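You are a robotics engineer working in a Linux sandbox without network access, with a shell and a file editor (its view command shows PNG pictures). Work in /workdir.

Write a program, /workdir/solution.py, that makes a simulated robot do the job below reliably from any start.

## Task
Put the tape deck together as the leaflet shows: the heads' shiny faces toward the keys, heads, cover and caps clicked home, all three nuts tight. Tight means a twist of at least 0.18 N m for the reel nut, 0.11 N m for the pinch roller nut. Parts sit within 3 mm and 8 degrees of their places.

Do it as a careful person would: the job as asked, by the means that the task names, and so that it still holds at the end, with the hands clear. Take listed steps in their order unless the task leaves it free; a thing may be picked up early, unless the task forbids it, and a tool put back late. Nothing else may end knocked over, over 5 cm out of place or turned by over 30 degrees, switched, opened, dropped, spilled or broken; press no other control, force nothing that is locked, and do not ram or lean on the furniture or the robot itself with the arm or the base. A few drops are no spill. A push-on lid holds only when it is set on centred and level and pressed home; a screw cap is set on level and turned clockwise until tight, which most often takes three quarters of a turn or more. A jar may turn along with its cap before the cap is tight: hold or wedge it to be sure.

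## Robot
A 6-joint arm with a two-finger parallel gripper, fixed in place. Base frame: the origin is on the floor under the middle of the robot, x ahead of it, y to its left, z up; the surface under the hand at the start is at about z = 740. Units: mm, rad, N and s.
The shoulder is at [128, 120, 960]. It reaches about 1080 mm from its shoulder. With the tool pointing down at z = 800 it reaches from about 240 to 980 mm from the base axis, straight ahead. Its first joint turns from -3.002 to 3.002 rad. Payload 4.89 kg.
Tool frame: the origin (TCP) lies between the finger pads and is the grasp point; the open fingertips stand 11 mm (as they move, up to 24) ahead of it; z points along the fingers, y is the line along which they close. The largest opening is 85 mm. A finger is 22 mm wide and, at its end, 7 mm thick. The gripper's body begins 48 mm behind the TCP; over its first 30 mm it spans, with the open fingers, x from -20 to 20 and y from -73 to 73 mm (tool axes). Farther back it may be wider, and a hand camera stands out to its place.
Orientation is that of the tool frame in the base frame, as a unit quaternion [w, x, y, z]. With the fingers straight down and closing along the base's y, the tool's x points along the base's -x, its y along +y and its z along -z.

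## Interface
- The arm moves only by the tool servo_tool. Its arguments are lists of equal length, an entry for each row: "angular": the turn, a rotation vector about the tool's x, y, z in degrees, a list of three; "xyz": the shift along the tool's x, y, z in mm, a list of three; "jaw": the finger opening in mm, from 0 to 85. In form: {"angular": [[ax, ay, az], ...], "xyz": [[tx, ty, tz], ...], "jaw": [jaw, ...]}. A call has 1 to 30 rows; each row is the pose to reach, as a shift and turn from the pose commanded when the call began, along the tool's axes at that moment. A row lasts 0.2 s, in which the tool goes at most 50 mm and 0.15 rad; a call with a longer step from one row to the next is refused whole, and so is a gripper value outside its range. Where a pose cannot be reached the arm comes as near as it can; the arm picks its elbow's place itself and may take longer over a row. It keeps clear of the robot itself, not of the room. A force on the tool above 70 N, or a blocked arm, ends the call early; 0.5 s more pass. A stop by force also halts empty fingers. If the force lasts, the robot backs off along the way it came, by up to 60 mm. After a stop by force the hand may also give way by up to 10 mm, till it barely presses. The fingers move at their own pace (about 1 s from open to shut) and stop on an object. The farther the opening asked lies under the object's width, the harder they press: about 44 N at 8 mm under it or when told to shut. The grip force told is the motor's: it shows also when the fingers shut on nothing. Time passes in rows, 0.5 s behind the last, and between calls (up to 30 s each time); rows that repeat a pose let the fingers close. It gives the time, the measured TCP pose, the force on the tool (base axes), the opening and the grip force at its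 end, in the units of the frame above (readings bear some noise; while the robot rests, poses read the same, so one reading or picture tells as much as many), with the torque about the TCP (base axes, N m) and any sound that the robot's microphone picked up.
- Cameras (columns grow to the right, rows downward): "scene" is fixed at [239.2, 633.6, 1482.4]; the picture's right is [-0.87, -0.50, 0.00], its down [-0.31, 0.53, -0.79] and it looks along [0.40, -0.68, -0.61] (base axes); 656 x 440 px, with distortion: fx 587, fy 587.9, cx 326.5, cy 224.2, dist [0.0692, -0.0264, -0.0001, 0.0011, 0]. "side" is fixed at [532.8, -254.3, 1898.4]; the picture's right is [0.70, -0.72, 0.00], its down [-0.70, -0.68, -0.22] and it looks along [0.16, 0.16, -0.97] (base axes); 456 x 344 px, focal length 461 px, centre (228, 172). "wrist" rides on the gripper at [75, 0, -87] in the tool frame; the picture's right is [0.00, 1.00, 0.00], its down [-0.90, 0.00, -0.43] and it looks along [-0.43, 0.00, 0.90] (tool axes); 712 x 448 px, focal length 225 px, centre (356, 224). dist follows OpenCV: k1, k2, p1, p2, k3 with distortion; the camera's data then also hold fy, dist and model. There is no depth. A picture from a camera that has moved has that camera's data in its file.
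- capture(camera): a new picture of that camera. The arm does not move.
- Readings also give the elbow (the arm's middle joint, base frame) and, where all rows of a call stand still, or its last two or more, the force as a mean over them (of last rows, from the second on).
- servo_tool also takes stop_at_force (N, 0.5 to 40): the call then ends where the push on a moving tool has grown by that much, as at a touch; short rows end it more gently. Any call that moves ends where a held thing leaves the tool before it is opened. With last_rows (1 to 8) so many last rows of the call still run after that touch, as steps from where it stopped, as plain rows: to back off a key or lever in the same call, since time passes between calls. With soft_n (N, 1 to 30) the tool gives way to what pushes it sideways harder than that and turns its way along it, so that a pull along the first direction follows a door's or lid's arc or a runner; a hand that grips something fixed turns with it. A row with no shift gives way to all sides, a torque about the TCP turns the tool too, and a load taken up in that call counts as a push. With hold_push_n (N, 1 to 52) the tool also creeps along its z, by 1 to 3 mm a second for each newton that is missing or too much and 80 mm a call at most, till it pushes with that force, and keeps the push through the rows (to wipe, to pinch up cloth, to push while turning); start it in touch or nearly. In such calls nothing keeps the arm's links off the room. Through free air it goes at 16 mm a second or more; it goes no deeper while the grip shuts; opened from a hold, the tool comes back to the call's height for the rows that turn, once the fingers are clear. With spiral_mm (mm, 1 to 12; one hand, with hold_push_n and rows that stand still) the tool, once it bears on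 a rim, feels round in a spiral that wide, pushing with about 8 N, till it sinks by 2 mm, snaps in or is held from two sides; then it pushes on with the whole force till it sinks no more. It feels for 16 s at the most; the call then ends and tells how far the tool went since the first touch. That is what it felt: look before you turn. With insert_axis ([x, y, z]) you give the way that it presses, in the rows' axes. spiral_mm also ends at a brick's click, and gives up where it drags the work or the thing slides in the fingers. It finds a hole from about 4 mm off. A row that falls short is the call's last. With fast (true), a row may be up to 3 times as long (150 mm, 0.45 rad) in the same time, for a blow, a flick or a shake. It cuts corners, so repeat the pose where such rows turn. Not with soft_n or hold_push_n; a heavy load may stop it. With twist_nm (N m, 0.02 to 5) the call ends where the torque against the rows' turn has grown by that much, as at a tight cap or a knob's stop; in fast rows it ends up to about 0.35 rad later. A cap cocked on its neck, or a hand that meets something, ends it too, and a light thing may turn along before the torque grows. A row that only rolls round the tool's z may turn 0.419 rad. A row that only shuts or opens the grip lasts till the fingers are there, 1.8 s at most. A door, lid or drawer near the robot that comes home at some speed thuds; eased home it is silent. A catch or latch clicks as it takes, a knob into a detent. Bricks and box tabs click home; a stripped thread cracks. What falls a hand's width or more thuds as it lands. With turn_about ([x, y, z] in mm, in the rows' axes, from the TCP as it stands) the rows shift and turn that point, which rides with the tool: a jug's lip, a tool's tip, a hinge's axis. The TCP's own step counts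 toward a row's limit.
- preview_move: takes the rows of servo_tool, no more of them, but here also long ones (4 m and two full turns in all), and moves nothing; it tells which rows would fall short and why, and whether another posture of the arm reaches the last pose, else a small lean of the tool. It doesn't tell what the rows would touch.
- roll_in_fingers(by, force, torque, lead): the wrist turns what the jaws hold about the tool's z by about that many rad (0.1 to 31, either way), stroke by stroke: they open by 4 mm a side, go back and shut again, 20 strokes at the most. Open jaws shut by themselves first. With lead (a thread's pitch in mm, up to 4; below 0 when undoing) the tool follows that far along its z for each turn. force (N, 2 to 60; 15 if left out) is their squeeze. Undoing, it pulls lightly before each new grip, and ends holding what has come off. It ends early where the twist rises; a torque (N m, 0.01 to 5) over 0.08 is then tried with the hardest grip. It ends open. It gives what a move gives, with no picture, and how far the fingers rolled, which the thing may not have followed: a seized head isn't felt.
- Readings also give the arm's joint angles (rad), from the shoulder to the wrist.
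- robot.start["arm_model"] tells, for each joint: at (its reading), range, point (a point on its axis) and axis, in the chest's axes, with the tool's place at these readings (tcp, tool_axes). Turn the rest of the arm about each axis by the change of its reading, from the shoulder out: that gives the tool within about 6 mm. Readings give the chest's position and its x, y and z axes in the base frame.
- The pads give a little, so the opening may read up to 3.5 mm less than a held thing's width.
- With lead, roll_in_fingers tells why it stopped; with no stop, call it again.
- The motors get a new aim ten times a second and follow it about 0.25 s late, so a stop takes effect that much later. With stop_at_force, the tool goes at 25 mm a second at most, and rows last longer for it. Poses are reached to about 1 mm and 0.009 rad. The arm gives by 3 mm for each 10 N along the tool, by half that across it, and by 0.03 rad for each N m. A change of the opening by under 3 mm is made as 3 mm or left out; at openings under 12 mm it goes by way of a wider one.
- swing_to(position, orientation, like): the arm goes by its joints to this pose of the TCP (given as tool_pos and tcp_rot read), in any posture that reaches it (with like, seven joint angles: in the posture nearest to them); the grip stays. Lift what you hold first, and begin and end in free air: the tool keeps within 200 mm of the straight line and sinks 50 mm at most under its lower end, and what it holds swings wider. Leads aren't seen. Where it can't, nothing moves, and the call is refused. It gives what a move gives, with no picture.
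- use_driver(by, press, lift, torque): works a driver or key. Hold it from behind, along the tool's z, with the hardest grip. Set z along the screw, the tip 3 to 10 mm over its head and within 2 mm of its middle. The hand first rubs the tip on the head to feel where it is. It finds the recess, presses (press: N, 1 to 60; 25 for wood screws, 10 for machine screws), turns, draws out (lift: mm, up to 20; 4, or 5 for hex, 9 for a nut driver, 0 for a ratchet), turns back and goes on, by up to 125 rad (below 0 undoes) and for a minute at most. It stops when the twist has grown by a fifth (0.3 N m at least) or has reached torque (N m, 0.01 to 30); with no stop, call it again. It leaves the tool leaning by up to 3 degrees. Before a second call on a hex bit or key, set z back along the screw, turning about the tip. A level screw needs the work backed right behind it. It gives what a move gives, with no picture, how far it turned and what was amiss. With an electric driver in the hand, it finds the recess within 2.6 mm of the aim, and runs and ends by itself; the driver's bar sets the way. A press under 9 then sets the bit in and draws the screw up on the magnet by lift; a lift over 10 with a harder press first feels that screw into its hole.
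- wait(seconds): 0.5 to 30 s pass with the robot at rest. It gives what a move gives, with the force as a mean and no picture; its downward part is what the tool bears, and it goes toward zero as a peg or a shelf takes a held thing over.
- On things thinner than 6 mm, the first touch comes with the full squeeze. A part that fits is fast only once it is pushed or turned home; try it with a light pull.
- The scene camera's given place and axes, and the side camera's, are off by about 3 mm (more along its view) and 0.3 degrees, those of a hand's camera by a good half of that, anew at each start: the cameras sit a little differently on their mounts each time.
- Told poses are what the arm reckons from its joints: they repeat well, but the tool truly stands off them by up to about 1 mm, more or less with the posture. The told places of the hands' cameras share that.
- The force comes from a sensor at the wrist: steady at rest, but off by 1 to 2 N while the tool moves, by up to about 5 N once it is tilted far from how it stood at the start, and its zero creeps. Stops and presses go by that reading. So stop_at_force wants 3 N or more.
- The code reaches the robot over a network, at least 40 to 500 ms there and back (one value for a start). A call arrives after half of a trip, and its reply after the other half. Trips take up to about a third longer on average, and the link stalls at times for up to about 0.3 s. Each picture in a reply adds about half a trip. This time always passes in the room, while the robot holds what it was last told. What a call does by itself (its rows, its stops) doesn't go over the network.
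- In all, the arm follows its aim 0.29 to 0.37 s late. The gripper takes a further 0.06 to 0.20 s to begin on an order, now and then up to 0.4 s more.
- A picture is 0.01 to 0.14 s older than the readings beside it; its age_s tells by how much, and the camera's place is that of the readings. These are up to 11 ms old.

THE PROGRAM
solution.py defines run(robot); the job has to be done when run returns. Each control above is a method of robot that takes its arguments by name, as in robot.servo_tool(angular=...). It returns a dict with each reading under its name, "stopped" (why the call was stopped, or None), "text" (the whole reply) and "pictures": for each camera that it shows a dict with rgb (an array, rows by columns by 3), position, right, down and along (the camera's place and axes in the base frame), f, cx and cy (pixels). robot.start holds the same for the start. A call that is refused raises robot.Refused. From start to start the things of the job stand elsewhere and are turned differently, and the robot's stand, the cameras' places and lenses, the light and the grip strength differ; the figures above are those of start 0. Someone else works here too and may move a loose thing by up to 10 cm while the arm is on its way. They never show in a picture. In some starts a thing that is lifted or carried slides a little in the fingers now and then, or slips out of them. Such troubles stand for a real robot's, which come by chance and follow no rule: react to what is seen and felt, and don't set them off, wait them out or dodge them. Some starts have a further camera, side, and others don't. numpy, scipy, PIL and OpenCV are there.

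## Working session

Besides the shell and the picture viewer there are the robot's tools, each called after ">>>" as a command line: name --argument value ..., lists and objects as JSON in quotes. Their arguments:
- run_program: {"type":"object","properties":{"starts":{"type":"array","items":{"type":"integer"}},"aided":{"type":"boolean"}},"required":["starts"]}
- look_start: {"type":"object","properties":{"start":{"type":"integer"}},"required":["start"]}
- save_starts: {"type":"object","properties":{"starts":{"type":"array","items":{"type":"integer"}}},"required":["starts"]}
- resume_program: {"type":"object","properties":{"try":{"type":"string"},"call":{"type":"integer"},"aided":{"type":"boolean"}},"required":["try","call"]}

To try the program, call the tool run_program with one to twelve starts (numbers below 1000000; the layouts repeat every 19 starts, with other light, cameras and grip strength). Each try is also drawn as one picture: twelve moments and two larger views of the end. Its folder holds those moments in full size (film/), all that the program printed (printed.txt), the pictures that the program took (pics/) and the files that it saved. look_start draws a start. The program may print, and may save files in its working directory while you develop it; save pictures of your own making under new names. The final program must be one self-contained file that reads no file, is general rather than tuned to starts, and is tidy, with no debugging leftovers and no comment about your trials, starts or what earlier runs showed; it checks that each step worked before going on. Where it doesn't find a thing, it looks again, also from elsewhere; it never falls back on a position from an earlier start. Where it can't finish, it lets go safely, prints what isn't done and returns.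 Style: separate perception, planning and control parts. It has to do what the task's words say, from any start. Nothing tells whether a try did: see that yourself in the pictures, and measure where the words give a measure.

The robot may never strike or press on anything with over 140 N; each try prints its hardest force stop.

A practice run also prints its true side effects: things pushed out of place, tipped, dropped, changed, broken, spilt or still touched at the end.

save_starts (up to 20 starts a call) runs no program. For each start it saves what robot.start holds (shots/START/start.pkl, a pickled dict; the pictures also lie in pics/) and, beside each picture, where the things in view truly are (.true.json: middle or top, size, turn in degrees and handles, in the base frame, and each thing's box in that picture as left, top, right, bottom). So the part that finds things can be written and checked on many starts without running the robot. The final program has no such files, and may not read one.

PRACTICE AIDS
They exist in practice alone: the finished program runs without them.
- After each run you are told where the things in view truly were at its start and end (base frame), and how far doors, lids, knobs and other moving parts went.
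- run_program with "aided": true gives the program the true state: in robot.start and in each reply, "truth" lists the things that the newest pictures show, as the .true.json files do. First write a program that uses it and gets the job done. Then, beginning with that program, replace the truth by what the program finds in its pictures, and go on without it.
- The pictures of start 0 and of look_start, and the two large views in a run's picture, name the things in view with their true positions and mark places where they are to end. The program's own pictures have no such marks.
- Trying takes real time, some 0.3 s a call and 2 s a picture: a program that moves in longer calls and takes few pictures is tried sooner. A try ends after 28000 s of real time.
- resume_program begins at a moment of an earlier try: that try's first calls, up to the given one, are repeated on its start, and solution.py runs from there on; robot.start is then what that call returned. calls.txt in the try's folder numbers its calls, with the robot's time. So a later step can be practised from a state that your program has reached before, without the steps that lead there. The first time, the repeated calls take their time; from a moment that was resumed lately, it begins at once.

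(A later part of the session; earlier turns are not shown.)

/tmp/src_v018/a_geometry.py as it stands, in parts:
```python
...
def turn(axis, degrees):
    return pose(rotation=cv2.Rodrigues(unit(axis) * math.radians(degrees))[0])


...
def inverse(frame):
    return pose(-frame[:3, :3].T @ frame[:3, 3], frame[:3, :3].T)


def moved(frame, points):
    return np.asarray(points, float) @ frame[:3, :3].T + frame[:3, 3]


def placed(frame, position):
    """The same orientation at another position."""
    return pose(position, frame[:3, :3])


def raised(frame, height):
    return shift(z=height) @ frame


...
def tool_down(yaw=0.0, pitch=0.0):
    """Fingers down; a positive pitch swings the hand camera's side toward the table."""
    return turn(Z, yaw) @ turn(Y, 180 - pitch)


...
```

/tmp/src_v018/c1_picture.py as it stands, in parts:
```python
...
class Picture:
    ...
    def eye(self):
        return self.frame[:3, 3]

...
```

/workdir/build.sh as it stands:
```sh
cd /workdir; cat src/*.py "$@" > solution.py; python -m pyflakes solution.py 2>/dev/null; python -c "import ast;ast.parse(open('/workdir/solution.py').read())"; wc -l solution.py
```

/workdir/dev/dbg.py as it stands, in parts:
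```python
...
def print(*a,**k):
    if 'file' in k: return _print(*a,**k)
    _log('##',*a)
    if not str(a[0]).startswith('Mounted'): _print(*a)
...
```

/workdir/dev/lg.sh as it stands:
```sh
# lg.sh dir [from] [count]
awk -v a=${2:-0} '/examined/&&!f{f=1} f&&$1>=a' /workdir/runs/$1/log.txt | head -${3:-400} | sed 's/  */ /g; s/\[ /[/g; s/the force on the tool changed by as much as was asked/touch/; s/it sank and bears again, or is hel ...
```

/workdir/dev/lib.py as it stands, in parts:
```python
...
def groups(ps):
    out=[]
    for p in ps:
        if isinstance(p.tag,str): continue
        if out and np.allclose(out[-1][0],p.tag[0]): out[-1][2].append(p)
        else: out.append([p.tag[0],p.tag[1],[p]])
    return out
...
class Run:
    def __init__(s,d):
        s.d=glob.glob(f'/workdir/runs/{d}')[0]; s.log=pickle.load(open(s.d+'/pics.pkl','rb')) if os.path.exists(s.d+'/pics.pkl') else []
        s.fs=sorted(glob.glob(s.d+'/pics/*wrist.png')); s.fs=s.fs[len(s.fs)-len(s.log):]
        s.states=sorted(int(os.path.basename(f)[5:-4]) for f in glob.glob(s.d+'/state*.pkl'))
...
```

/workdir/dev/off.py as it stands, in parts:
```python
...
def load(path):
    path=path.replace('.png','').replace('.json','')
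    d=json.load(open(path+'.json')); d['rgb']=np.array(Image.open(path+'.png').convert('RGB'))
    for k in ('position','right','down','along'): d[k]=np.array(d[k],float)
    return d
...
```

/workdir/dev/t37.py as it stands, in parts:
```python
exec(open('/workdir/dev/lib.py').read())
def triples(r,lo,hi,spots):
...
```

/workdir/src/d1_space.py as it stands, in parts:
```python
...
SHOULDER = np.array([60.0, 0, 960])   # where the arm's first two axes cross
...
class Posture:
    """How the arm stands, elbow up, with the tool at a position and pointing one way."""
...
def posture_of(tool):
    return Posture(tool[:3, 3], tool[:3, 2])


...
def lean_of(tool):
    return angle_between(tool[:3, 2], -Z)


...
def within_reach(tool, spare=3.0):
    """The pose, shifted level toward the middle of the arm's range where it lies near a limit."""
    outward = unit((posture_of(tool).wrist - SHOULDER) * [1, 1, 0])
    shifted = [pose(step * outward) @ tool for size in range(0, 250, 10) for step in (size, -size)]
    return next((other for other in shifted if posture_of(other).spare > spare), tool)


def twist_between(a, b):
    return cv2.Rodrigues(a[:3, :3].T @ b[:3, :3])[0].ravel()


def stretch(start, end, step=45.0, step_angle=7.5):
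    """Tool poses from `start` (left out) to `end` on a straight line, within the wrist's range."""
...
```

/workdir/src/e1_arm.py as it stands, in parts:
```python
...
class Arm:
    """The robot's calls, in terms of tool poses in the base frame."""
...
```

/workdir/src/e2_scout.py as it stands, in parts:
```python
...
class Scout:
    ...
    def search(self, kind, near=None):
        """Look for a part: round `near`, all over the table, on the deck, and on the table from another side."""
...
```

```bash
cd /workdir; W=190 sh dev/lg.sh 021_start122 140 300 | grep -v " deck \[" | awk 'NR>0' | head -120
```

```text
142 examined 19 missing [] clutter [([691.0, -535.0, 746.0], 115)]
142 PLAN erase head [530.6 283.8 750.2] up[-1. -10. -0.] s120 e0.48 c0.13 leans -> [396.4 289.8 749. ] up[0. -1. 0.] lean 15>10 tip[-0.3 2. -4. ] cost 22.1 cpu 107
145 there True erase head [530.8 283.7 750.2] up[-1. -10. -0.] s96 e0.38 c0.11 pic 71 err[1.2 -0.5 1.3] tilt90
148 took gap 26.0
150 inhand [0.4 -0.3 4.5] -10 e0.40 c0.14 pic 72 err[-0.1 -0.6 5.2] tilt89
152 t 287.1 [399.6 285.7 772.1] F [0.4 0.3 1.4] gap 26.0 r 12: touch 
152 lower [-0.2 -0.3 6.3]
161 add erase head [399.3 289.7 749. ] up[0. -10. 0.] s131 e0.43 c0.05 True
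161 PLAN erase head [399.3 289.7 749. ] up[0. -10. 0.] s131 e0.43 c0.05 -> erase head up[-0. -0. 1.] lean 50>40 tip[0. -0.6 -0.4] cost 12.1 cpu 109
164 there True erase head [399.3 289.2 749. ] up[0. -10. -0.] s120 e0.52 c0.01 pic 76 err[1.3 -0.3 0. ] tilt90
167 took gap 16.0
169 inhand [0.1 -0.2 0.8] 0 e0.40 c-0.05 pic 77 err[0.3 0.1 1.1] tilt0
171 t 319.0 [617.6 77.5 852.3] F [-1. -1.3 0.9] gap 16.0 r 9: touch 
171 lower [-0.3 -0.6 7.5]
172 push 9 {'spiral_mm': 2.5} at [-1.3 -0.5 2.9]
173 push 15 {} at [-1.5 -0.7 2.7]
176 on_seat 1 [0.2 0. 4.2] e0.39 c0.08 pic 78 err[1.4 -0.5 1.2] tilt1
183 on_seat 3 [0.5 0.1 4.4] e0.57 c0.00 pic 81 err[1.5 -0.8 1.4] tilt1
186 t 356.6 [632.9 78.3 863. ] F [0.3 0.1 1.2] gap 0.0 r 10: touch 
187 t 358.9 [632.9 78.2 858.9] F [-6.2 0.8 27.8] gap 0.0 snap 
187 push 36.0 {} at [632.9 78.2 858.9]
189 pressed ['snap']
190 on_seat 1 [0.2 -0. 0.1] e0.51 c0.00 pic 82 err[1.3 -0.5 1.1] tilt0
190 ## Mounted: erase head
190 PLAN playback head [521.7 384.7 748. ] up[-10. 0. 0.] s131 e0.42 c0.54 -> playback head up[-0. -0. 1.] lean 50>40 tip[-2.9 0. -1.2] cost 11.6 cpu 112
193 there True playback head [521.4 384.5 748. ] up[-10. 0. 0.] s163 e0.60 c0.49 pic 83 err[2. 0.2 0. ] tilt90
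196 took gap 18.1
198 inhand [1.1 -0.1 -0.7] 0 e0.58 c-0.76 pic 84 err[1.6 -0.9 1. ] tilt0
200 t 382.6 [632.5 40.5 852.4] F [1.9 -1.5 1.3] gap 18.1 r 9: touch 
200 lower [-0. -0.2 7.5]
201 t 391.9 [631.4 40.8 848.7] F [0.5 -1.8 8.4] gap 18.1 r 8: sank [-1.1, -0.3, -2.6] 
201 push 9 {'spiral_mm': 2.5} at [-0.9 -0.2 4.1]
202 t 394.2 [631.8 41. 844.6] F [0.5 -1.8 10.7] gap 18.1 snap 
202 push 15 {} at [-0.6 -0.1 0.1]
205 on_seat 1 [0. -0.1 0.2] e0.58 c0.00 pic 85 err[1.2 -0.3 1.2] tilt1
205 ## Mounted: playback head
205 PLAN record head [494. 163.1 748. ] up[10. -0. -0.] s180 e0.51 c0.68 -> [396.4 289.8 748. ] up[1. 0. 0.] lean 5>5 tip[-3. 0. 0.3] cost 20.8 cpu 116
208 there True record head [494. 162.3 748. ] up[10. 0. -0.] s169 e0.49 c0.49 pic 86 err[1.1 -0.4 0. ] tilt90
211 took gap 18.1
214 inhand [0. -0.3 -1.6] 1 e0.57 c-0.24 pic 87 err[-0.6 -0.1 -1.6] tilt90
216 t 423.3 [398.3 289.8 769.2] F [0. -0.6 1.1] gap 18.1 r 14: touch 
216 lower [-0.3 -0.3 -1.5]
225 add record head [398.3 289.5 748. ] up[10. 0. 0.] s191 e0.44 c0.78 True
225 PLAN record head [398.3 289.5 748. ] up[10. 0. 0.] s191 e0.44 c0.78 -> record head up[-0. -0. 1.] lean 55>35 tip[1.7 0. 2.5] cost 15.6 cpu 122
228 there True record head [398.5 289.9 748. ] up[10. 0. 0.] s166 e0.54 c0.83 pic 91 err[1.3 -0.4 0. ] tilt90
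230 ## Again: the fingers did not get hold of the record head
237 add record head [398.1 289.5 748. ] up[10. 0. -0.] s182 e0.44 c0.74 True
237 PLAN record head [398.1 289.5 748. ] up[10. 0. -0.] s182 e0.44 c0.74 -> record head up[-0. -0. 1.] lean 55>35 tip[1.7 0. 2.5] cost 18.6 cpu 127
239 travel failed [350.1 289.3 790.1] [349.6 289.5 782. ] None
239 ## Again: the way to the record head was blocked
246 add record head [398.2 289.4 748. ] up[10. 0. 0.] s176 e0.42 c0.74 True
246 PLAN record head [398.2 289.4 748. ] up[10. 0. 0.] s176 e0.42 c0.74 -> [396.4 289.8 748. ] up[1. 0. 0.] lean 0>0 tip[-3. 0. 0.] cost 20.2 cpu 132
249 there True record head [397.6 289.8 748. ] up[10. 0. 0.] s189 e0.52 c0.78 pic 98 err[1.2 -0.6 0. ] tilt90
252 took gap 18.1
254 inhand [-0.4 -0.1 0.8] 1 e0.45 c-0.03 pic 99 err[1.5 0.1 1.5] tilt91
256 t 486.6 [395.7 290.2 769.6] F [0.6 -0.3 1. ] gap 18.1 r 13: touch 
256 lower [-0.3 0.4 0.9]
265 add record head [396.2 290.1 748. ] up[10. 0. -0.] s176 e0.42 c0.74 True
265 PLAN record head [396.2 290.1 748. ] up[10. 0. -0.] s176 e0.42 c0.74 -> [396.4 289.8 748. ] up[1. 0. 0.] lean 0>0 tip[-3. 0. 0.] cost 20.2 cpu 138
268 there True record head [395.5 290.3 748. ] up[10. -0. -0.] s189 e0.50 c0.78 pic 103 err[1.2 0.1 0. ] tilt90
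271 took gap 18.1
273 inhand [-0.3 -0.4 0.5] 1 e0.46 c-0.17 pic 104 err[0.6 0.2 0.2] tilt91
275 t 514.1 [397.2 290. 769.4] F [0.3 0. 1.3] gap 18.1 r 14: touch 
275 lower [0.1 -0. 0.7]
284 add record head [397. 289.6 748. ] up[10. 0. 0.] s178 e0.42 c0.73 True
284 PLAN record head [397. 289.6 748. ] up[10. 0. 0.] s178 e0.42 c0.73 -> [396.4 289.8 748. ] up[1. 0. 0.] lean 0>0 tip[-3. 0. 0.] cost 20.2 cpu 144
287 there True record head [396.7 289.8 748. ] up[10. 0. 0.] s191 e0.51 c0.75 pic 108 err[1. -0.4 0. ] tilt90
290 took gap 18.1
292 inhand [-0.3 -0.1 0.3] 1 e0.50 c-0.11 pic 109 err[0.6 0.4 -0.1] tilt90
294 t 542.8 [397.1 289.8 769.2] F [0.1 0. 1.7] gap 18.1 r 13: touch 
294 lower [0.2 0. 0.6]
303 add record head [397. 289.7 748. ] up[10. -0. 0.] s205 e0.47 c0.78 True
303 PLAN record head [397. 289.7 748. ] up[10. -0. 0.] s205 e0.47 c0.78 -> [396.4 289.8 748. ] up[1. 0. 0.] lean 0>0 tip[-3. 0. 0.] cost 20.2 cpu 149
306 there True record head [396.4 289.9 748. ] up[10. 0. 0.] s196 e0.51 c0.77 pic 113 err[2. -0.3 0. ] tilt90
309 took gap 18.1
311 inhand [-0.4 -0.1 0.9] 0 e0.52 c-0.06 pic 114 err[1.3 -0.5 0.8] tilt90
313 t 570.9 [396.4 290.2 769.5] F [-0.2 -0.7 1.2] gap 18.1 r 14: touch 
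313 lower [-0.1 0.2 0.9]
322 add record head [396.9 289.8 748. ] up[10. 0. -0.] s175 e0.42 c0.74 True
322 PLAN record head [396.9 289.8 748. ] up[10. 0. -0.] s175 e0.42 c0.74 -> [396.4 289.8 748. ] up[1. 0. 0.] lean 0>0 tip[-3. 0. 0.] cost 20.2 cpu 156
325 there True record head [396.5 290.2 748. ] up[10. 0. -0.] s178 e0.49 c0.77 pic 118 err[1.9 -0.2 0. ] tilt90
328 took gap 18.1
330 inhand [-0.4 0. 1.1] 1 e0.45 c-0.17 pic 119 err[1.2 -0.3 0.9] tilt90
332 t 600.1 [396.5 289.8 769.1] F [-0.2 -0.8 1.1] gap 18.1 r 14: touch 
332 lower [-0.3 0. 1. ]
341 add record head [396.4 289.3 748. ] up[10. 0. -0.] s190 e0.45 c0.74 True
341 PLAN record head [396.4 289.3 748. ] up[10. 0. -0.] s190 e0.45 c0.74 -> [396.4 289.8 748. ] up[1. 0. 0.] lean 0>0 tip[-3. 0. 0.] cost 20.2 cpu 161
344 there True record head [395.9 289.7 748. ] up[10. 0. -0.] s177 e0.50 c0.71 pic 123 err[1.4 -0.6 0. ] tilt90
347 took gap 18.1
349 inhand [-0.3 -0.2 0.3] 1 e0.49 c-0.07 pic 124 err[1.1 -0.3 0.1] tilt90
351 t 628.4 [397.8 289.6 769.6] F [-0.5 -0.7 1.2] gap 18.1 r 14: touch 
351 lower [0.8 -0.4 0.4]
360 add record head [397.5 289.7 748. ] up[10. 0. -0.] s181 e0.42 c0.76 True
360 PLAN record head [397.5 289.7 748. ] up[10. 0. -0.] s181 e0.42 c0.76 -> [396.4 289.8 748. ] up[1. 0. 0.] lean 0>0 tip[-3. 0. 0.] cost 20.2 cpu 167
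363 there True record head [397. 289.5 748. ] up[10. 0. -0.] s197 e0.53 c0.75 pic 128 err[1.5 -0.2 0. ] tilt90
366 took gap 18.1
368 inhand [-0.3 -0.1 0.4] 1 e0.52 c-0.12 pic 129 err[1.1 -0.3 0.1] tilt90
370 t 656.1 [397.2 290.4 769.4] F [-0.2 -1.1 1.1] gap 18.1 r 14: touch 
370 lower [-0.1 0.5 0.3]
379 add record head [396.9 290. 748. ] up[10. 0. -0.] s198 e0.48 c0.76 True
379 PLAN record head [396.9 290. 748. ] up[10. 0. -0.] s198 e0.48 c0.76 -> [396.4 289.8 748. ] up[1. 0. 0.] lean 0>0 tip[-3. 0. 0.] cost 20.2 cpu 173
382 there True record head [396.2 290.1 748. ] up[10. 0. -0.] s187 e0.52 c0.76 pic 133 err[1.9 -0. 0. ] tilt90
385 took gap 18.1
387 inhand [-0.3 -0. 0.8] 0 e0.43 c-0.16 pic 134 err[1.3 0. 0.3] tilt90
389 t 684.0 [397.4 289.6 769.1] F [-0.2 -0.5 1.4] gap 18.1 r 14: touch 
389 lower [0.1 -0.3 0.9]
398 add record head [396.2 289.4 748. ] up[10. 0. -0.] s190 e0.45 c0.76 True
398 PLAN record head [396.2 289.4 748. ] up[10. 0. -0.] s190 e0.45 c0.76 -> [396.4 289.8 748. ] up[1. 0. 0.] lean 0>0 tip[-3. 0. 0.] cost 20.2 cpu 179
401 there True record head [396. 289.5 748. ] up[10. 0. -0.] s179 e0.53 c0.73 pic 138 err[1.2 -0.6 0. ] tilt90
404 took gap 18.1
406 inhand [-0.3 -0.5 0.2] 1 e0.44 c-0.13 pic 139 err[0.7 -0.7 0.9] tilt90
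408 t 711.1 [397.4 290.8 769.2] F [-0.1 -1.1 1.2] gap 18.1 r 13: touch 
408 lower [0.1 0.7 0.4]
417 add record head [397. 290.6 748. ] up[10. -0. -0.] s170 e0.40 c0.77 True
417 PLAN record head [397. 290.6 748. ] up[10. -0. -0.] s170 e0.40 c0.77 -> [396.4 289.8 748. ] up[1. 0. 0.] lean 0>0 tip[-3. 0. 0.] cost 20.2 cpu 186
420 there True record head [396.6 290.7 748. ] up[10. -0. -0.] s161 e0.49 c0.68 pic 143 err[2. -0.5 0. ] tilt90
423 took gap 18.1
425 inhand [-0.3 -0.3 0.8] 1 e0.50 c-0.09 pic 144 err[1.2 -0.3 0.8] tilt90
427 t 740.2 [396.6 289.6 768.6] F [0.1 -0.6 0.5] gap 18.1 r 13: touch 
427 lower [0.3 -0.6 1. ]
```

```bash
cd /workdir; grep -n -B12 -A14 "left the fingers" runs/021_start131/log.txt | sed 's/  */ /g' | cut -c1-210; grep -n "70 N\|force on the tool rose\|limit\|blocked" runs/021_start131/log.txt | cut -c1-200; echo; grep -B6 -A30 "was blocked" runs/021_start138/log.txt | sed 's/  */ /g' | cut -c1-200
```

```text
198-485 PLAN supply reel [812.3 302.2 755.1] up[-0. -0. 10.] s1379 e0.70 c0.60 -> supply reel up[0. 0. 1.] lean 0>0 tip[ 0. 0. -2.] cost 2.7 cpu 144
199-488 there True supply reel [812. 302.4 755.1] up[-0. -0. 10.] s1418 e0.66 c0.77 pic 137 err[-0.7 0.2 0.1] tilt0
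200-491 took gap 53.6
201-493 inhand [-0.1 0.3 0.6] 0 e0.61 c0.13 pic 138 err[-1.2 0.9 1. ] tilt0
202-493 deck [0.1 0.1]
203-495 t 1254.7 [736.4 52. 844.5] F [0.5 0.8 0.4] gap 53.6 r 20: the force on the tool changed by as much as was asked 
204-495 lower [-0.4 -0.1 -0.2]
205-498 on_seat 1 [ 0. -0.2 -0.2] e0.63 c0.38 pic 139 err[-1.1 0.5 0.8] tilt0
206-498 ## Mounted: supply reel
207-498 PLAN take-up reel [ 812.5 -341.7 755.1] up[-0. -0. 10.] s1047 e0.67 c0.37 -> take-up reel up[-0. -0. 1.] lean 0>0 tip[ 0. 0. -2.] cost 2.7 cpu 146
208-501 there True take-up reel [ 812.1 -341.5 755.1] up[-0. 0. 10.] s290 e0.67 c-0.23 pic 140 err[-0.5 0.3 0.1] tilt0
209-504 t 1274.3 [ 812. -340.8 798.2] F [ 0.8 1.2 -0.3] gap 40.4 r 3: the held thing left the tool 
210:504 ## Again: the take-up reel left the fingers
211-519 add take-up reel [ 811.8 -341.6 755.1] up[-0. -0. 10.] s1023 e0.67 c0.36 True
212-519 examined 2 missing [] clutter [([690.0, -584.0, 746.0], 115)]
213-519 PLAN take-up reel [ 811.8 -341.6 755.1] up[-0. -0. 10.] s1023 e0.67 c0.36 -> take-up reel up[0. 0. 1.] lean 0>0 tip[ 0. 0. -2.] cost 2.7 cpu 149
214-522 there True take-up reel [ 811.9 -341.4 755.1] up[-0. -0. 10.] s774 e0.66 c0.20 pic 148 err[-1.2 0.4 0.1] tilt0
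215-525 took gap 53.6
216-527 inhand [0.2 0.3 0.3] 0 e0.50 c-0.33 pic 149 err[-0.8 0.8 0. ] tilt0
217-527 deck [-0.3 0.3]
218-529 lower [ 0.1 0.5 -0.6]
219-532 on_seat 1 [-0.5 -0.3 -0.2] e0.64 c0.00 pic 150 err[-1.2 1. 0.8] tilt0
220-532 ## Mounted: take-up reel
221-532 PLAN reel nut [702.4 325. 757.5] up[-0. 0. 10.] s136 e0.44 c0.74 -> left reel nut up[-0. -0. 1.] lean 0>0 tip[ 0. 0. -4.2] cost 2.0 cpu 151
222-536 there True reel nut [701.9 325.6 757.5] up[-0. 0. 10.] s178 e0.58 c0.72 pic 151 err[-0.6 0. 0.5] tilt0
223-539 took gap 28.0
224-541 inhand [-0.7 0.1 0.8] 4 e0.64 c0.21 pic 152 err[-1.3 1. 1.1] tilt0
75:240   t 492.4 [631.2 -27.8 859. ] F [-1.9  1.2  9.5] gap 0.0 snap r 4: the force on the tool passed its limit at 70 N (the readings are   

124 add pinch roller [ 639.4 -212.4 755.6] up[-0. 0. 10.] s169 e0.68 c0.17 True
130 add pinch roller nut [ 689.3 -219.4 755.8] up[-0. -0. 10.] s129 e0.67 c0.71 True
136 add take-up reel [ 862.6 -343.7 755.1] up[ 0. -0. 10.] s1145 e0.61 c0.54 True
142 examined 19 missing [] clutter [([748.0, -592.0, 746.0], 123)]
142 PLAN erase head [575.4 286.5 749.1] up[10. -0. -0.] s208 e0.61 c0.47 leans -> [464.9 278.9 748. ] up[1. 0. 0.] lean 1>0 tip[-3. 0. -0.] cost 14.6 cpu 108
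144 travel failed [574.4 286.2 797.1] [574.8 286.7 802.3] None
144 ## Again: the way to the erase head was blocked
151 add erase head [575.4 286.3 749.6] up[10. 0. -0.] s159 e0.51 c0.38 leans True
151 PLAN erase head [575.4 286.3 749.6] up[10. 0. -0.] s159 e0.51 c0.38 leans -> [464.9 278.9 748. ] up[1. 0. 0.] lean 3>0 tip[-3. 0. 0.] cost 14.6 cpu 113
155 there True erase head [576. 286.3 749.6] up[10. 0. -0.] s149 e0.45 c0.16 pic 74 err[-0.7 -1.1 1.8] tilt90
158 took gap 18.0
160 inhand [-0.1 -0.3 0.1] 0 e0.45 c0.27 pic 75 err[ 0.5 -0.5 2.3] tilt87
160 deck [0. 0.]
162 t 315.6 [464.7 279. 771.1] F [ 0. -0.3 0.3] gap 18.0 r 14: the force on the tool changed by as much as was asked 
162 lower [-0.1 -0.2 1.9]
171 add erase head [464.2 278.1 748. ] up[10. 0. -0.] s148 e0.42 c0.49 True
171 PLAN erase head [464.2 278.1 748. ] up[10. 0. -0.] s148 e0.42 c0.49 -> erase head up[ 0. -0. 1.] lean 50>40 tip[ 2.9 0. -1.2] cost 10.3 cpu 115
174 there True erase head [464.2 278.4 748. ] up[10. 0. -0.] s171 e0.60 c0.65 pic 79 err[ 0.2 -0.9 0. ] tilt90
177 took gap 18.0
179 inhand [-0.5 0. -0.3] 0 e0.59 c0.21 pic 80 err[0.3 0.7 0.6] tilt0
179 deck [ 0.4 -0. ]
181 t 348.8 [682.5 8.3 852.3] F [-0.8 0.6 1.6] gap 18.0 r 9: the force on the tool changed by as much as was asked 
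181 lower [0.2 0.1 7.6]
182 t 364.1 [683.4 7. 846.9] F [-1.7 0.8 8.6] gap 18.0 r 8: it sank and bears again, or is held from two sides [1.0, -1.2, -5.1] 
182 push 9 {'spiral_mm': 2.5} at [ 1. -0.9 2.6]
183 push 15 {} at [ 0.9 -0.9 1.5]
186 on_seat 1 [0. 0.4 2. ] e0.27 c0.12 pic 81 err[-1.1 0.6 0. ] tilt9
193 on_seat 3 [0.5 0.6 3.3] e0.32 c0.00 pic 84 err[-0.9 -0.1 1.3] tilt9
193 ## Again: the erase head is not on its seat
201 examined 0 missing ['erase head'] clutter [([748.0, -592.0, 746.0], 123)]
255 examined 3 missing ['erase head'] clutter [([749.0, -593.0, 746.0], 124), ([698.0, -648.0, 746.0], 16)]
263 examined 0 missing ['erase head'] clutter [([749.0, -593.0, 746.0], 124), ([698.0, -648.0, 746.0], 16)]
288 travel failed [859.1 438.7 888.5] [860.5 438.8 893.3] None
334 add erase head [682.4 24.2 830. ] up[-1. -1. 10.] s84 e0.58 c-0.46 leans True
334 examined 9 missing [] clutter [([737.0, -570.0, 746.0], 117)]
334 PLAN erase head [682.4 24.2 830. ] up[-1. -1. 10.] s84 e0.58 c-0.46 leans -> [484.6 58.9 748. ] up[-1. 0. 0.] lean 33>50 tip[-2.9 0. -1.2] cost 22.1 cpu 250
337 there True erase head [682.1 23.9 830. ] up[-1. -1. 10.] s136 e0.58 c0.10 pic 155 err[-0.9 -1.3 1. ] tilt9
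```

```bash
cd /workdir; head -3 runs/021_start122/calls.txt | cut -c1-300; grep -n "^ *\(226\|227\|228\|229\|230\|238\|239\)\b" runs/021_start122/calls.txt | cut -c1-700; ls runs/021_start122 | head -20; sed -n 66,82p runs/021_start131/log.txt | sed 's/  */ /g' | cut -c1-200; grep -h "travel failed\|carry failed" runs/01[4-9]*/log.txt runs/02*/log.txt | grep -v "left the tool" | sed 's/  */ /g' | cut -c1-150
```

```text
1 6.1 s servo_tool
2 6.2 s capture
3 9.3 s servo_tool
226:226 438.4 s servo_tool
227:227 440.7 s servo_tool
228:228 440.7 s capture
229:229 442.0 s servo_tool
230:230 442.9 s servo_tool
238:238 456.7 s servo_tool
239:239 460.2 s servo_tool
calls.txt
film
film.png
inhand.pkl
log.txt
pics
pics.pkl
printed.txt
solution.py
state142.pkl
state161.pkl
state190.pkl
state205.pkl
state225.pkl
state237.pkl
state246.pkl
state265.pkl
state284.pkl
state303.pkl
state322.pkl
222 inhand [-0.9 0. -0.4] 0 e0.40 c-0.09 pic 91 err[-1. -0. 1.] tilt0
222 deck [-0.2 -0. ]
224 t 448.9 [632.2 -47.1 851.3] F [ 1.5 -1. 1.1] gap 18.0 r 9: the force on the tool changed by as much as was asked 
224 lower [ 0.4 -0.4 6.8]
225 push 9 {'spiral_mm': 2.5} at [0.4 0.1 2.2]
226 push 15 {} at [ 0.5 -0.2 2. ]
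229 on_seat 1 [-0. 0.1 3.6] e0.52 c0.05 pic 92 err[-0.8 0.5 0.6] tilt0
236 on_seat 3 [0.1 0.1 3.6] e0.55 c0.44 pic 95 err[-0.8 0.4 0.6] tilt0
239 t 491.0 [630.8 -27.7 862.9] F [0. 0.4 0.7] gap 0.0 r 11: the force on the tool changed by as much as was asked 
240 t 492.4 [631.2 -27.8 859. ] F [-1.9 1.2 9.5] gap 0.0 snap r 4: the force on the tool passed its limit at 70 N (the readings are 
240 push 36.0 {} at [631.2 -27.8 859. ]
242 pressed ['snap']
243 on_seat 1 [ 0.1 0. -0.3] e0.54 c0.46 pic 96 err[-0.9 0.4 0.7] tilt0
243 ## Mounted: playback head
243 PLAN head cover [ 584.2 -309.5 771.8] up[-0. -0. 10.] s450 e0.59 c0.02 -> head cover up[-0. -0. 1.] lean 0>0 tip[0. 0. 0.5] cost 1.4 cpu 104
246 there True head cover [ 584. -309.1 771.8] up[-0. -0. 10.] s522 e0.63 c0.26 pic 97 err[-0.8 0.5 0.8] tilt0
249 took gap 32.0
215 travel failed [564.3 231.5 801.4] [458.2 267. 783.3] None
223 travel failed [480.8 375.9 800.6] [458.2 267.2 783.3] None
231 travel failed [563.6 232.4 801.6] [458.1 267.5 783.3] None
239 travel failed [480.5 378.3 801.6] [458. 267.3 783.3] None
247 travel failed [564.6 232.5 800.8] [458. 267.5 783.3] None
255 travel failed [480.8 377.1 801.1] [458. 267.5 783.3] None
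263 travel failed [564.8 232.3 801.4] [458.1 267.3 783.3] None
271 travel failed [480.5 378.2 801.3] [458.1 267.1 783.3] None
279 travel failed [564.4 232.7 801.2] [458.1 267.4 783.3] None
131 travel failed [670.7 358.5 805.5] [667.1 358.7 808. ] None
230 carry failed [399.2 300.8 844.5] [ 399. -459.2 835. ] None
230 carry failed [399.2 300.8 844.5] [ 399. -459.2 835. ] None
230 carry failed [399.2 300.8 844.5] [ 399. -459.2 835. ] None
239 travel failed [350.1 289.3 790.1] [349.6 289.5 782. ] None
144 travel failed [574.4 286.2 797.1] [574.8 286.7 802.3] None
288 travel failed [859.1 438.7 888.5] [860.5 438.8 893.3] None
```

```bash
cd /workdir; ls runs/021_start122/film | head -20; python - <<'EOF'
import pickle,numpy as np
np.set_printoptions(suppress=True,precision=1,linewidth=200)
s=pickle.load(open('shots/0/start.pkl','rb'))
print([k for k in s]); print(s['arm_model'])
EOF
```

```text
00_0s.png
01_27s.png
02_53s.png
03_95s.png
04_127s.png
05_184s.png
06_257s.png
07_336s.png
08_423s.png
09_531s.png
10_656s.png
11_782s.png
['stopped', 'text', 'time_s', 'tool_pos', 'tcp_rot', 'contact_force', 'ft_torque', 'finger_gap', 'gripper_force', 'joint angles', 'elbow', 'chest position', 'chest axes', 'pictures', 'arm_model']
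{'at': [-0.51103, 0.0658, 0.0, 1.83434, 1.90049, 1.57097, -0.51086], 'range': [[-2.96706, 2.96706], [-1.65806, 1.95477], [0.0, 0.0], [0.03491, 2.86234], [-1.15192, 4.76475], [-2.96706, 2.96706], [-3.05433, 3.05433]], 'point': [[60.0, 0.0, 0.0], [127.5, 120.4, 0.0], [127.5, 120.4, 0.0], [87.8, -7.6, 424.1], [411.3, -189.0, 297.3], [473.4, -78.2, 297.3], [560.7, -127.2, 197.3]], 'axis': [[0.0, 0.0, 1.0], [0.4891, 0.8722, 0.0], [0.0, 0.0, 0.0], [0.4891, 0.8722, 0.0], [-0.4891, -0.8722, 0.0], [-0.8722, 0.4891, -0.0004], [0.0002, -0.0004, -1.0]], 'slides': [False, False, False, False, False, False, False], 'tcp': [560.7, -127.2, 55.3], 'tool_axes': [[-1.0, 0.0002, -0.0002], [0.0002, 1.0, -0.0004], [0.0002, -0.0004, -1.0]]}
```

```bash
cd /workdir; cat > /tmp/t.py <<'EOF'
exec(open('/workdir/dev/lib.py').read())
rows=[]
for d in sorted(glob.glob('/workdir/runs/0[12]*')):
    if not os.path.exists(d+'/pics.pkl'): continue
    for e in pickle.load(open(d+'/pics.pkl','rb')):
        p=posture_of(e[0]); o=p.forearm_end-SHOULDER
        rows.append((np.hypot(*o[:2]),o[2],p.span,np.hypot(*(p.wrist-SHOULDER)[:2]),p.spare,lean_of(e[0]),os.path.basename(d),e[3]))
rows.sort()
for r in rows[:25]: print(np.array(r[:6]).round(),r[6:])
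r=Run('021_start122'); pickle.dump(r.log[90][0],open('/tmp/tool.pkl','wb')); print(repr(r.log[90][0]))
EOF
python /tmp/t.py
cat > dev/x_prev.py <<'EOF'


def run(robot):
    arm = Arm(robot)
    def prev(tool):
        rows = stretch(arm.tool, raised(tool, 120), 200, 40) + [tool]
        steps = [inverse(arm.tool) @ t for t in rows]
        r = robot.preview_move(angular=[np.degrees(twist_between(np.eye(4), s)).tolist() for s in steps], xyz=[s[:3, 3].tolist() for s in steps], jaw=[30] * len(steps))
        return r
    first = True
    for lean in (55, 35):
      for x, y in ((350, 290), (370, 290), (390, 290), (410, 290), (430, 290), (430, 0), (460, 0), (490, 0), (520, 0), (350, -290), (400, -290), (450, -290)):
        for z in (765,):
            tool = placed(tool_down(0, -lean) if (tool_down(0, -lean))[0, 2] > 0 else tool_down(0, lean), [x, y, z])
            tool = posture_of(tool).unrolled
            p = posture_of(tool); o = p.forearm_end - SHOULDER
            try:
                r = prev(tool)
            except robot.Refused as e:
                print('ref', e); continue
            if first: print(r); first = False
            print(lean, x, y, round(np.hypot(*o[:2])), round(o[2]), round(p.span), round(p.spare), r['text'][:200].replace('\n', ' '))
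EOF
sh build.sh dev/x_prev.py
```

```text
[186. 140. 233. 316.   7.   0.] ('018_start35', 68)
[186. 111. 217. 316.   4.   0.] ('021_start138', 61)
[188. 111. 218. 318.   5.   0.] ('017_start24', 61)
[193. 111. 222. 322.   5.   0.] ('019_start29', 91)
[193. -78. 208. 303.   3.  50.] ('015_start0', 252)
[194. 111. 223. 323.   6.   0.] ('020_start29', 92)
[196. 111. 225. 324.   6.   0.] ('020_start105', 91)
[198.  81. 214. 327.   4.   0.] ('019_start31', 121)
[199.  81. 215. 328.   4.   0.] ('015_start93', 74)
[199.  82. 216. 328.   4.   0.] ('021_start131', 80)
[200.  82. 216. 328.   4.   0.] ('018_start31', 97)
[201. 132. 240. 329.   8.   0.] ('020_start29', 59)
[ 201. -101.  225.  304.    6.   53.] ('021_start122', 228)
[201.  57. 209. 320.   3.  32.] ('019_start35', 70)
[203.  81. 219. 332.   5.   0.] ('019_start31', 446)
[204. 167. 264. 332.  12.   0.] ('018_start32', 246)
[204. 167. 264. 332.  12.   0.] ('020_start127', 255)
[204. 112. 233. 333.   7.   0.] ('014_start5', 63)
[205. 169. 265. 333.  12.   0.] ('021_start116', 326)
[206.  81. 221. 334.   5.   0.] ('015_start93', 87)
[206.  80. 221. 334.   5.   0.] ('019_start35', 62)
[206.  81. 222. 334.   5.   0.] ('015_start68', 119)
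[207.  82. 222. 335.   5.   0.] ('021_start125', 107)
[207. -86. 224. 309.   6.  50.] ('018_start35', 138)
[207.  64. 217. 326.   4.  32.] ('015_start68', 83)
array([[  0.6 ,   0.02,   0.8 , 351.  ],
       [  0.02,  -1.  ,   0.01, 291.2 ],
       [  0.8 ,   0.01,  -0.6 , 783.3 ],
       [  0.  ,   0.  ,   0.  ,   1.  ]])
2403 solution.py
```

>>> run_program --starts '[122]' --aided true

```text
start 122: the program ran to its end; ended at 1 s after 24 calls; force stops 0; side effects: none; picture: runs/022_start122/film.png
truly, at the start (base frame, mm): reel platter middle [717.0, 252.0, 754.0], turned -90.0 degrees; supply reel middle [813.0, 352.0, 755.0], turned -90.0 degrees; guide roller middle [550.0, 452.0, 747.0], turned 118.0 degrees; reel platter middle [717.0, -192.0, 754.0], turned -90.0 degrees; take-up reel middle [813.0, -292.0, 755.0], turned -90.0 degrees; guide roller middle [548.0, -222.0, 756.0], turned 126.0 degrees; capstan sleeve middle [507.0, 232.0, 750.0], turned -158.0 degrees; pinch roller middle [551.0, -314.0, 755.0], turned -64.0 degrees; reel nut middle [703.0, 375.0, 757.0], turned -90.0 degrees; roller cap middle [572.0, 223.0, 755.0], turned 23.0 degrees; reel nut middle [612.0, -395.0, 748.0], turned 10.0 degrees; roller cap middle [612.0, -340.0, 755.0], turned 75.0 degrees; erase head middle [531.0, 288.0, 749.0], turned 158.0 degrees; record head middle [491.0, 167.0, 748.0], turned 45.0 degrees; playback head middle [516.0, 383.0, 748.0], turned 104.0 degrees; head cover middle [487.0, -26.0, 755.0], turned 38.0 degrees
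truly, at the end (base frame, mm): reel platter middle [717.0, 252.0, 754.0], turned -90.0 degrees; supply reel middle [813.0, 352.0, 755.0], turned -90.0 degrees; guide roller middle [550.0, 452.0, 747.0], turned 118.0 degrees; reel platter middle [717.0, -192.0, 754.0], turned -90.0 degrees; take-up reel middle [813.0, -292.0, 755.0], turned -90.0 degrees; guide roller middle [548.0, -222.0, 756.0], turned 126.0 degrees; capstan sleeve middle [507.0, 232.0, 750.0], turned -158.0 degrees; pinch roller middle [551.0, -314.0, 755.0], turned -64.0 degrees; reel nut middle [703.0, 375.0, 757.0], turned -90.0 degrees; roller cap middle [572.0, 223.0, 755.0], turned 23.0 degrees; reel nut middle [612.0, -395.0, 748.0], turned 10.0 degrees; roller cap middle [612.0, -340.0, 755.0], turned 75.0 degrees; erase head middle [531.0, 288.0, 749.0], turned 158.0 degrees; record head middle [491.0, 167.0, 748.0], turned 45.0 degrees; playback head middle [516.0, 383.0, 748.0], turned 104.0 degrees; head cover middle [487.0, -26.0, 755.0], turned 38.0 degrees
ned by [-0.122, -0.14, -0.
55 370 290 211 -128 247 8 would fall short: row 3 (row 3: the arm would meet the robot's body; short by 14.0 mm and 0.0 rad; no clear posture reaches the last pose from here; it does with the tool turned by [-0.14, -0.122, -0.
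55 390 290 221 -130 256 10 every row is in reach
55 410 290 232 -131 266 11 every row is in reach
55 430 290 244 -132 277 13 every row is in reach
55 430 0 33 -123 127 -15 would fall short: row 3, 4 (row 3: the arm would meet the robot's body; short by 92.0 mm and 0.367 rad; no clear posture reaches the last pose from here; it does with the tool turned by [-0.122, 0.157
55 460 0 82 -129 153 -10 would fall short: row 2, 3 (row 2: the arm would meet the robot's body; short by 71.0 mm and 0.227 rad; no clear posture reaches the last pose from here; it does with the tool turned by [0.14, -0.122,
55 490 0 124 -132 181 -5 would fall short: row 2, 3 (row 2: the arm would meet the robot's body; short by 36.0 mm and 0.105 rad; no clear posture reaches the last pose from here; it does with the tool turned by [-0.052, 0.244
55 520 0 162 -134 210 0 would fall short: row 3 (row 3: the arm would meet the robot's body; short by 31.0 mm and 0.0 rad; no clear posture reaches the last pose from here; it does with the tool turned by [-0.14, 0.087, -0.2
55 350 -290 175 -35 179 -2 would fall short: row 4 (row 4: the arm would meet the robot's body; short by 16.0 mm and 0.07 rad; another posture of the arm reaches the last pose)
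55 400 -290 194 -60 203 2 every row is in reach
55 450 -290 224 -82 239 8 every row is in reach
35 350 290 211 -45 215 4 every row is in reach
35 370 290 222 -46 227 6 every row is in reach
35 390 290 234 -47 239 8 every row is in reach
35 410 290 247 -48 251 10 every row is in reach
35 430 290 260 -49 265 12 every row is in reach
35 430 0 102 -46 112 -13 would fall short: row 2, 3 (row 2: the arm would meet the robot's body; short by 23.0 mm and 0.052 rad; no clear posture reaches the last pose from here; it does with the tool turned by [-0.192, 0.14,
35 460 0 138 -48 147 -7 would fall short: row 3 (row 3: the arm would meet the robot's body; short by 111.0 mm and 0.0 rad; no clear posture reaches the last pose from here; it does with the tool turned by [-0.192, 0.122, -0
35 490 0 174 -50 181 -2 every row is in reach
35 520 0 208 -50 214 4 every row is in reach
35 350 -290 198 -1 198 1 every row is in reach
35 400 -290 228 -12 228 6 every row is in reach
35 450 -290 262 -21 263 12 every row is in reach
```

```bash
cd /workdir; cat > dev/x_prev.py <<'EOF'


def run(robot):
    import pickle
    arm = Arm(robot); rng = np.random.default_rng(1); out = []
    while len(out) < 350:
        lean, az = rng.uniform(20, 64), rng.uniform(0, 360)
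        d = moved(turn(Z, az), [math.sin(math.radians(lean)), 0, -math.cos(math.radians(lean))])
        pos = np.array([rng.uniform(100, 650), rng.uniform(-550, 600), rng.uniform(755, 790)])
        p = Posture(pos, d); o = p.forearm_end - SHOULDER
        if p.spare < 0 or min(np.hypot(*o[:2]), np.hypot(*(p.wrist - SHOULDER)[:2]) - 60) > 290: continue
        tool = p.unrolled
        rows = stretch(arm.tool, within_reach(raised(tool, 200)), 120, 25) + [raised(tool, 100), tool]
        steps = [inverse(arm.tool) @ t for t in rows]
        try:
            r = robot.preview_move(angular=[np.degrees(twist_between(np.eye(4), s)).tolist() for s in steps], xyz=[s[:3, 3].tolist() for s in steps], jaw=[30] * len(steps))
        except robot.Refused as e:
            continue
        out.append((tool, len(rows), r['text']))
    pickle.dump(out, open('prev.pkl', 'wb'))
EOF
sh build.sh dev/x_prev.py
```

```text
2401 solution.py
```

>>> run_program --starts '[122]' --aided true

```text
start 122: the program ran to its end; ended at 19 s after 353 calls; force stops 0; side effects: none; picture: runs/023_start122/film.png
truly, at the start (base frame, mm): reel platter middle [717.0, 252.0, 754.0], turned -90.0 degrees; supply reel middle [813.0, 352.0, 755.0], turned -90.0 degrees; guide roller middle [550.0, 452.0, 747.0], turned 118.0 degrees; reel platter middle [717.0, -192.0, 754.0], turned -90.0 degrees; take-up reel middle [813.0, -292.0, 755.0], turned -90.0 degrees; guide roller middle [548.0, -222.0, 756.0], turned 126.0 degrees; capstan sleeve middle [507.0, 232.0, 750.0], turned -158.0 degrees; pinch roller middle [551.0, -314.0, 755.0], turned -64.0 degrees; reel nut middle [703.0, 375.0, 757.0], turned -90.0 degrees; roller cap middle [572.0, 223.0, 755.0],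 turned 23.0 degrees; reel nut middle [612.0, -395.0, 748.0], turned 10.0 degrees; roller cap middle [612.0, -340.0, 755.0], turned 75.0 degrees; erase head middle [531.0, 288.0, 749.0], turned 158.0 degrees; record head middle [491.0, 167.0, 748.0], turned 45.0 degrees; playback head middle [516.0, 383.0, 748.0], turned 104.0 degrees; head cover middle [487.0, -26.0, 755.0], turned 38.0 degrees
truly, at the end (base frame, mm): reel platter middle [717.0, 252.0, 754.0], turned -90.0 degrees; supply reel middle [813.0, 352.0, 755.0], turned -90.0 degrees; guide roller middle [550.0, 452.0, 747.0], turned 118.0 degrees; reel platter middle [717.0, -192.0, 754.0], turned -90.0 degrees; take-up reel middle [813.0, -292.0, 755.0], turned -90.0 degrees; guide roller middle [548.0, -222.0, 756.0], turned 126.0 degrees; capstan sleeve middle [507.0, 232.0, 750.0], turned -158.0 degrees; pinch roller middle [551.0, -314.0, 755.0], turned -64.0 degrees; reel nut middle [703.0, 375.0, 757.0], turned -90.0 degrees; roller cap middle [572.0, 223.0, 755.0], turned 23.0 degrees; reel nut middle [612.0, -395.0, 748.0], turned 10.0 degrees; roller cap middle [612.0, -340.0, 755.0], turned 75.0 degrees; erase head middle [531.0, 288.0, 749.0], turned 158.0 degrees; record head middle [491.0, 167.0, 748.0], turned 45.0 degrees; playback head middle [516.0, 383.0, 748.0], turned 104.0 degrees; head cover middle [487.0, -26.0, 755.0], turned 38.0 degrees
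```

```bash
cd /workdir; cat > /tmp/t.py <<'EOF'
exec(open('/workdir/dev/lib.py').read())
import re
out=pickle.load(open('/workdir/runs/023_start122/prev.pkl','rb'))
bad=[];ok=[]
for tool,n,t in out:
    p=posture_of(tool); o=p.forearm_end
    m=re.search(r'fall short: row ([\d, ]+)',t)
    row=(*o,np.hypot(*(o-SHOULDER)[:2]),*p.wrist,p.span,p.spare,lean_of(tool))
    if m and str(n) in re.findall(r'\d+',m.group(1)): bad.append((row,m.group(1),n,re.search(r'\(row \d+: ([^;]*);([^;]*);',t).groups()))
    else: ok.append(row)
print(len(bad),len(ok))
for b in sorted(bad,key=lambda b:-b[0][3])[:45]: print(np.array(b[0]).round(),b[1:3],b[3][0][-14:],b[3][1])
print('ok nearest low'); 
for r in sorted([r for r in ok if r[2]<850],key=lambda r:r[3])[:15]: print(np.array(r).round())
EOF
python /tmp/t.py
```

```text
65 285
[ -54. -266. 1002.  289.   31. -407.  974.  292.   17.   33.] ('10, 11, 12, 13 ', 13) e robot's body  short by 21.0 mm and 0.017 rad
[ -46. -264.  941.  284.   42. -406.  956.  285.   16.   46.] ('10, 11, 12 ', 12) e robot's body  short by 91.0 mm and 0.087 rad
[ -39. -266.  902.  284.   54. -402.  932.  290.   17.   45.] ('9, 10, 11 ', 11) e robot's body  short by 76.0 mm and 0.07 rad
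[  98. -280. 1019.  283.  241. -332.  948.  289.   16.   47.] ('8 ', 8) e robot's body  short by 28.0 mm and 0.0 rad
[ -22. -262.  950.  274.   77. -394.  925.  274.   14.   52.] ('9, 10, 11 ', 11) e robot's body  short by 32.0 mm and 0.052 rad
[332.  27. 957. 273. 366. 165. 869. 273.  14.  63.] ('6 ', 6) e robot's body  short by 54.0 mm and 0.0 rad
[ -44. -246. 1019.  267.   53. -361.  945.  273.   14.   49.] ('8, 9, 10, 11, 12, 13, 14 ', 14) e robot's body  short by 7.0 mm and 0.052 rad
[ -99. -212.  965.  265.  -46. -364.  920.  265.   13.   55.] ('14, 15, 16, 17, 18, 19, 20, 21, 22, 23, 24, 25 ', 25) e robot's body  short by 11.0 mm and 0.122 rad
[  31. -261.  809.  263.  158. -327.  895.  303.   14.   61.] ('10 ', 10) e robot's body  short by 40.0 mm and 0.0 rad
[ -89. -214.  980.  261.  -24. -356.  919.  262.   12.   51.] ('12, 13, 14, 15, 16, 17, 18, 19, 20, 21 ', 21) e robot's body  short by 28.0 mm and 0.279 rad
[ -68. -225. 1015.  259.    4. -371.  974.  265.   12.   29.] ('9, 10, 11, 12, 13, 14, 15 ', 15) e robot's body  short by 52.0 mm and 0.262 rad
[ -77. -219.  944.  258.  -15. -374.  933.  258.   11.   51.] ('13, 14, 15, 16 ', 16) e robot's body  short by 62.0 mm and 0.07 rad
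[ 146. -242.  818.  256.  293. -257.  895.  293.   15.   61.] ('8 ', 8) e robot's body  short by 47.0 mm and 0.0 rad
[ -98. -200.  981.  255.  -41. -345.  920.  256.   11.   48.] ('12, 13, 14, 15, 16, 17, 18, 19, 20, 21, 22, 23 ', 23) e robot's body  short by 5.0 mm and 0.052 rad
[ 218. -199.  980.  254.  369. -174.  913.  255.   11.   54.] ('8 ', 8) e robot's body  short by 24.0 mm and 0.0 rad
[ -46. -226.  999.  250.   37. -363.  953.  253.   10.   37.] ('11, 12, 13, 14 ', 14) e robot's body  short by 18.0 mm and 0.017 rad
[ -32. -231.  882.  249.   56. -373.  891.  261.   12.   58.] ('10, 11, 12 ', 12) e robot's body  short by 67.0 mm and 0.07 rad
[ 217. -192.  994.  249.  365. -161.  922.  251.   10.   49.] ('7 ', 7) e robot's body  short by 29.0 mm and 0.0 rad
[  42. -247.  843.  248.  171. -320.  920.  274.   13.   52.] ('10 ', 10) e robot's body  short by 18.0 mm and 0.0 rad
[ 215. -192.  812.  246.  357. -155.  891.  287.   13.   58.] ('9 ', 9) e robot's body  short by 15.0 mm and 0.0 rad
[  71. -242.  850.  243.  208. -304.  924.  266.   13.   48.] ('10 ', 10) e robot's body  short by 14.0 mm and 0.0 rad
[ -90. -190. 1001.  242.  -32. -333.  937.  245.    9.   46.] ('13, 14, 15, 16, 17, 18, 19, 20, 21, 22, 23 ', 23) e robot's body  short by 36.0 mm and 0.436 rad
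[ 199. -195.  982.  240.  340. -162.  899.  241.    8.   61.] ('7 ', 7) e robot's body  short by 63.0 mm and 0.0 rad
[ -38. -217.  960.  238.   55. -339.  891.  238.    8.   60.] ('12, 13, 14, 15 ', 15) e robot's body  short by 12.0 mm and 0.017 rad
[   6. -231.  849.  237.  121. -328.  921.  262.   12.   54.] ('10 ', 10) e robot's body  short by 19.0 mm and 0.0 rad
[ 187. -198.  796.  235.  325. -165.  884.  286.    9.   62.] ('8 ', 8) e robot's body  short by 65.0 mm and 0.0 rad
[  20. -229.  864.  232.  140. -325.  932.  251.   10.   51.] ('10 ', 10) e robot's body  short by 4.0 mm and 0.0 rad
[ 265. -105.  977.  231.  372.   -9.  891.  231.    7.   59.] ('4, 5, 6 ', 6) e robot's body  short by 18.0 mm and 0.035 rad
[ 285.   39. 1015.  228.  334.  183.  946.  235.    7.   47.] ('6 ', 6) e robot's body  short by 33.0 mm and 0.0 rad
[ -19. -213.  988.  227.   73. -351.  964.  229.    6.   41.] ('10, 11, 12 ', 12) e robot's body  short by 27.0 mm and 0.035 rad
[ -33. -207.  846.  227.   58. -332.  910.  254.   11.   52.] ('10, 11, 12 ', 12) e robot's body  short by 70.0 mm and 0.07 rad
[ -16. -214.  987.  227.   77. -353.  986.  228.    6.   27.] ('9, 10, 11 ', 11) e robot's body  short by 21.0 mm and 0.017 rad
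[ -14. -212.  962.  225.   86. -333.  904.  225.    6.   55.] ('11, 12, 13 ', 13) e robot's body  short by 16.0 mm and 0.035 rad
[262.  98. 975. 224. 260. 246. 897. 225.   6.  56.] ('7 ', 7) e robot's body  short by 68.0 mm and 0.0 rad
[  32. -223. 1006.  224.  157. -301.  928.  229.    7.   52.] ('6, 7, 8, 9, 10 ', 10) e robot's body  short by 56.0 mm and 0.244 rad
[ -82. -173.  984.  224.  -19. -306.  906.  226.    6.   52.] ('13, 14, 15, 16, 17, 18, 19, 20, 21, 22, 23, 24 ', 24) e robot's body  short by 26.0 mm and 0.349 rad
[215. 158. 789. 221. 156. 289. 874. 280.   7.  62.] ('7 ', 7) e robot's body  short by 44.0 mm and 0.0 rad
[ -10. -209.  970.  221.   86. -345.  987.  221.    5.   22.] ('9, 10, 11 ', 11) e robot's body  short by 7.0 mm and 0.0 rad
[ 177. -181. 1003.  215.  338. -183.  958.  219.    5.   38.] ('8 ', 8) e robot's body  short by 29.0 mm and 0.0 rad
[ -58. -169. 1008.  206.    1. -319.  963.  212.    4.   37.] ('11, 12, 13, 14, 15, 16, 17, 18, 19 ', 19) e robot's body  short by 15.0 mm and 0.14 rad
[257. -60. 971. 206. 342.  54. 883. 207.   3.  62.] ('5, 6, 7 ', 7) e robot's body  short by 52.0 mm and 0.105 rad
[ 177. -168.  983.  205.  330. -154.  919.  206.    3.   49.] ('8 ', 8) e robot's body  short by 58.0 mm and 0.0 rad
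[ 156. -179.  839.  203.  318. -196.  880.  237.    8.   62.] ('7 ', 7) e robot's body  short by 32.0 mm and 0.0 rad
[  -1. -193. 1014.  202.  102. -314.  961.  209.    3.   36.] ('12 ', 12) e robot's body  short by 54.0 mm and 0.0 rad
[ -15. -187.  966.  202.   72. -330.  958.  202.    2.   36.] ('10, 11, 12 ', 12) e robot's body  short by 29.0 mm and 0.035 rad
ok nearest low
[242.  35. 818. 185. 280. 179. 894. 233.   4.  55.]
[246.  15. 845. 187. 317. 155. 902. 219.   5.  59.]
[251.  16. 807. 192. 289. 153. 894. 245.   3.  61.]
[ 228. -105.  849.  198.  364.  -33.  914.  227.    6.   51.]
[247.  80. 835. 204. 252. 228. 913. 239.   6.  52.]
[261. -77. 835. 215. 361.  28. 918. 249.   7.  56.]
[280.  17. 789. 221. 318. 154. 877. 279.   7.  62.]
[261.  99. 788. 224. 244. 241. 875. 283.   7.  62.]
[168. 205. 845. 232.  77. 320. 926. 259.  10.  54.]
[186. 197. 818. 234. 103. 314. 902. 274.  10.  59.]
[ 257. -140.  829.  242.  382.  -64.  911.  275.   11.   57.]
[ 284. -105.  843.  248.  408.  -15.  911.  274.   14.   54.]
[ 241. -182.  813.  257.  372. -123.  899.  296.   13.   60.]
[282. 130. 836. 257. 277. 282. 905. 286.  16.  54.]
[312.  66. 787. 260. 328. 209. 873. 313.  13.  61.]
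```

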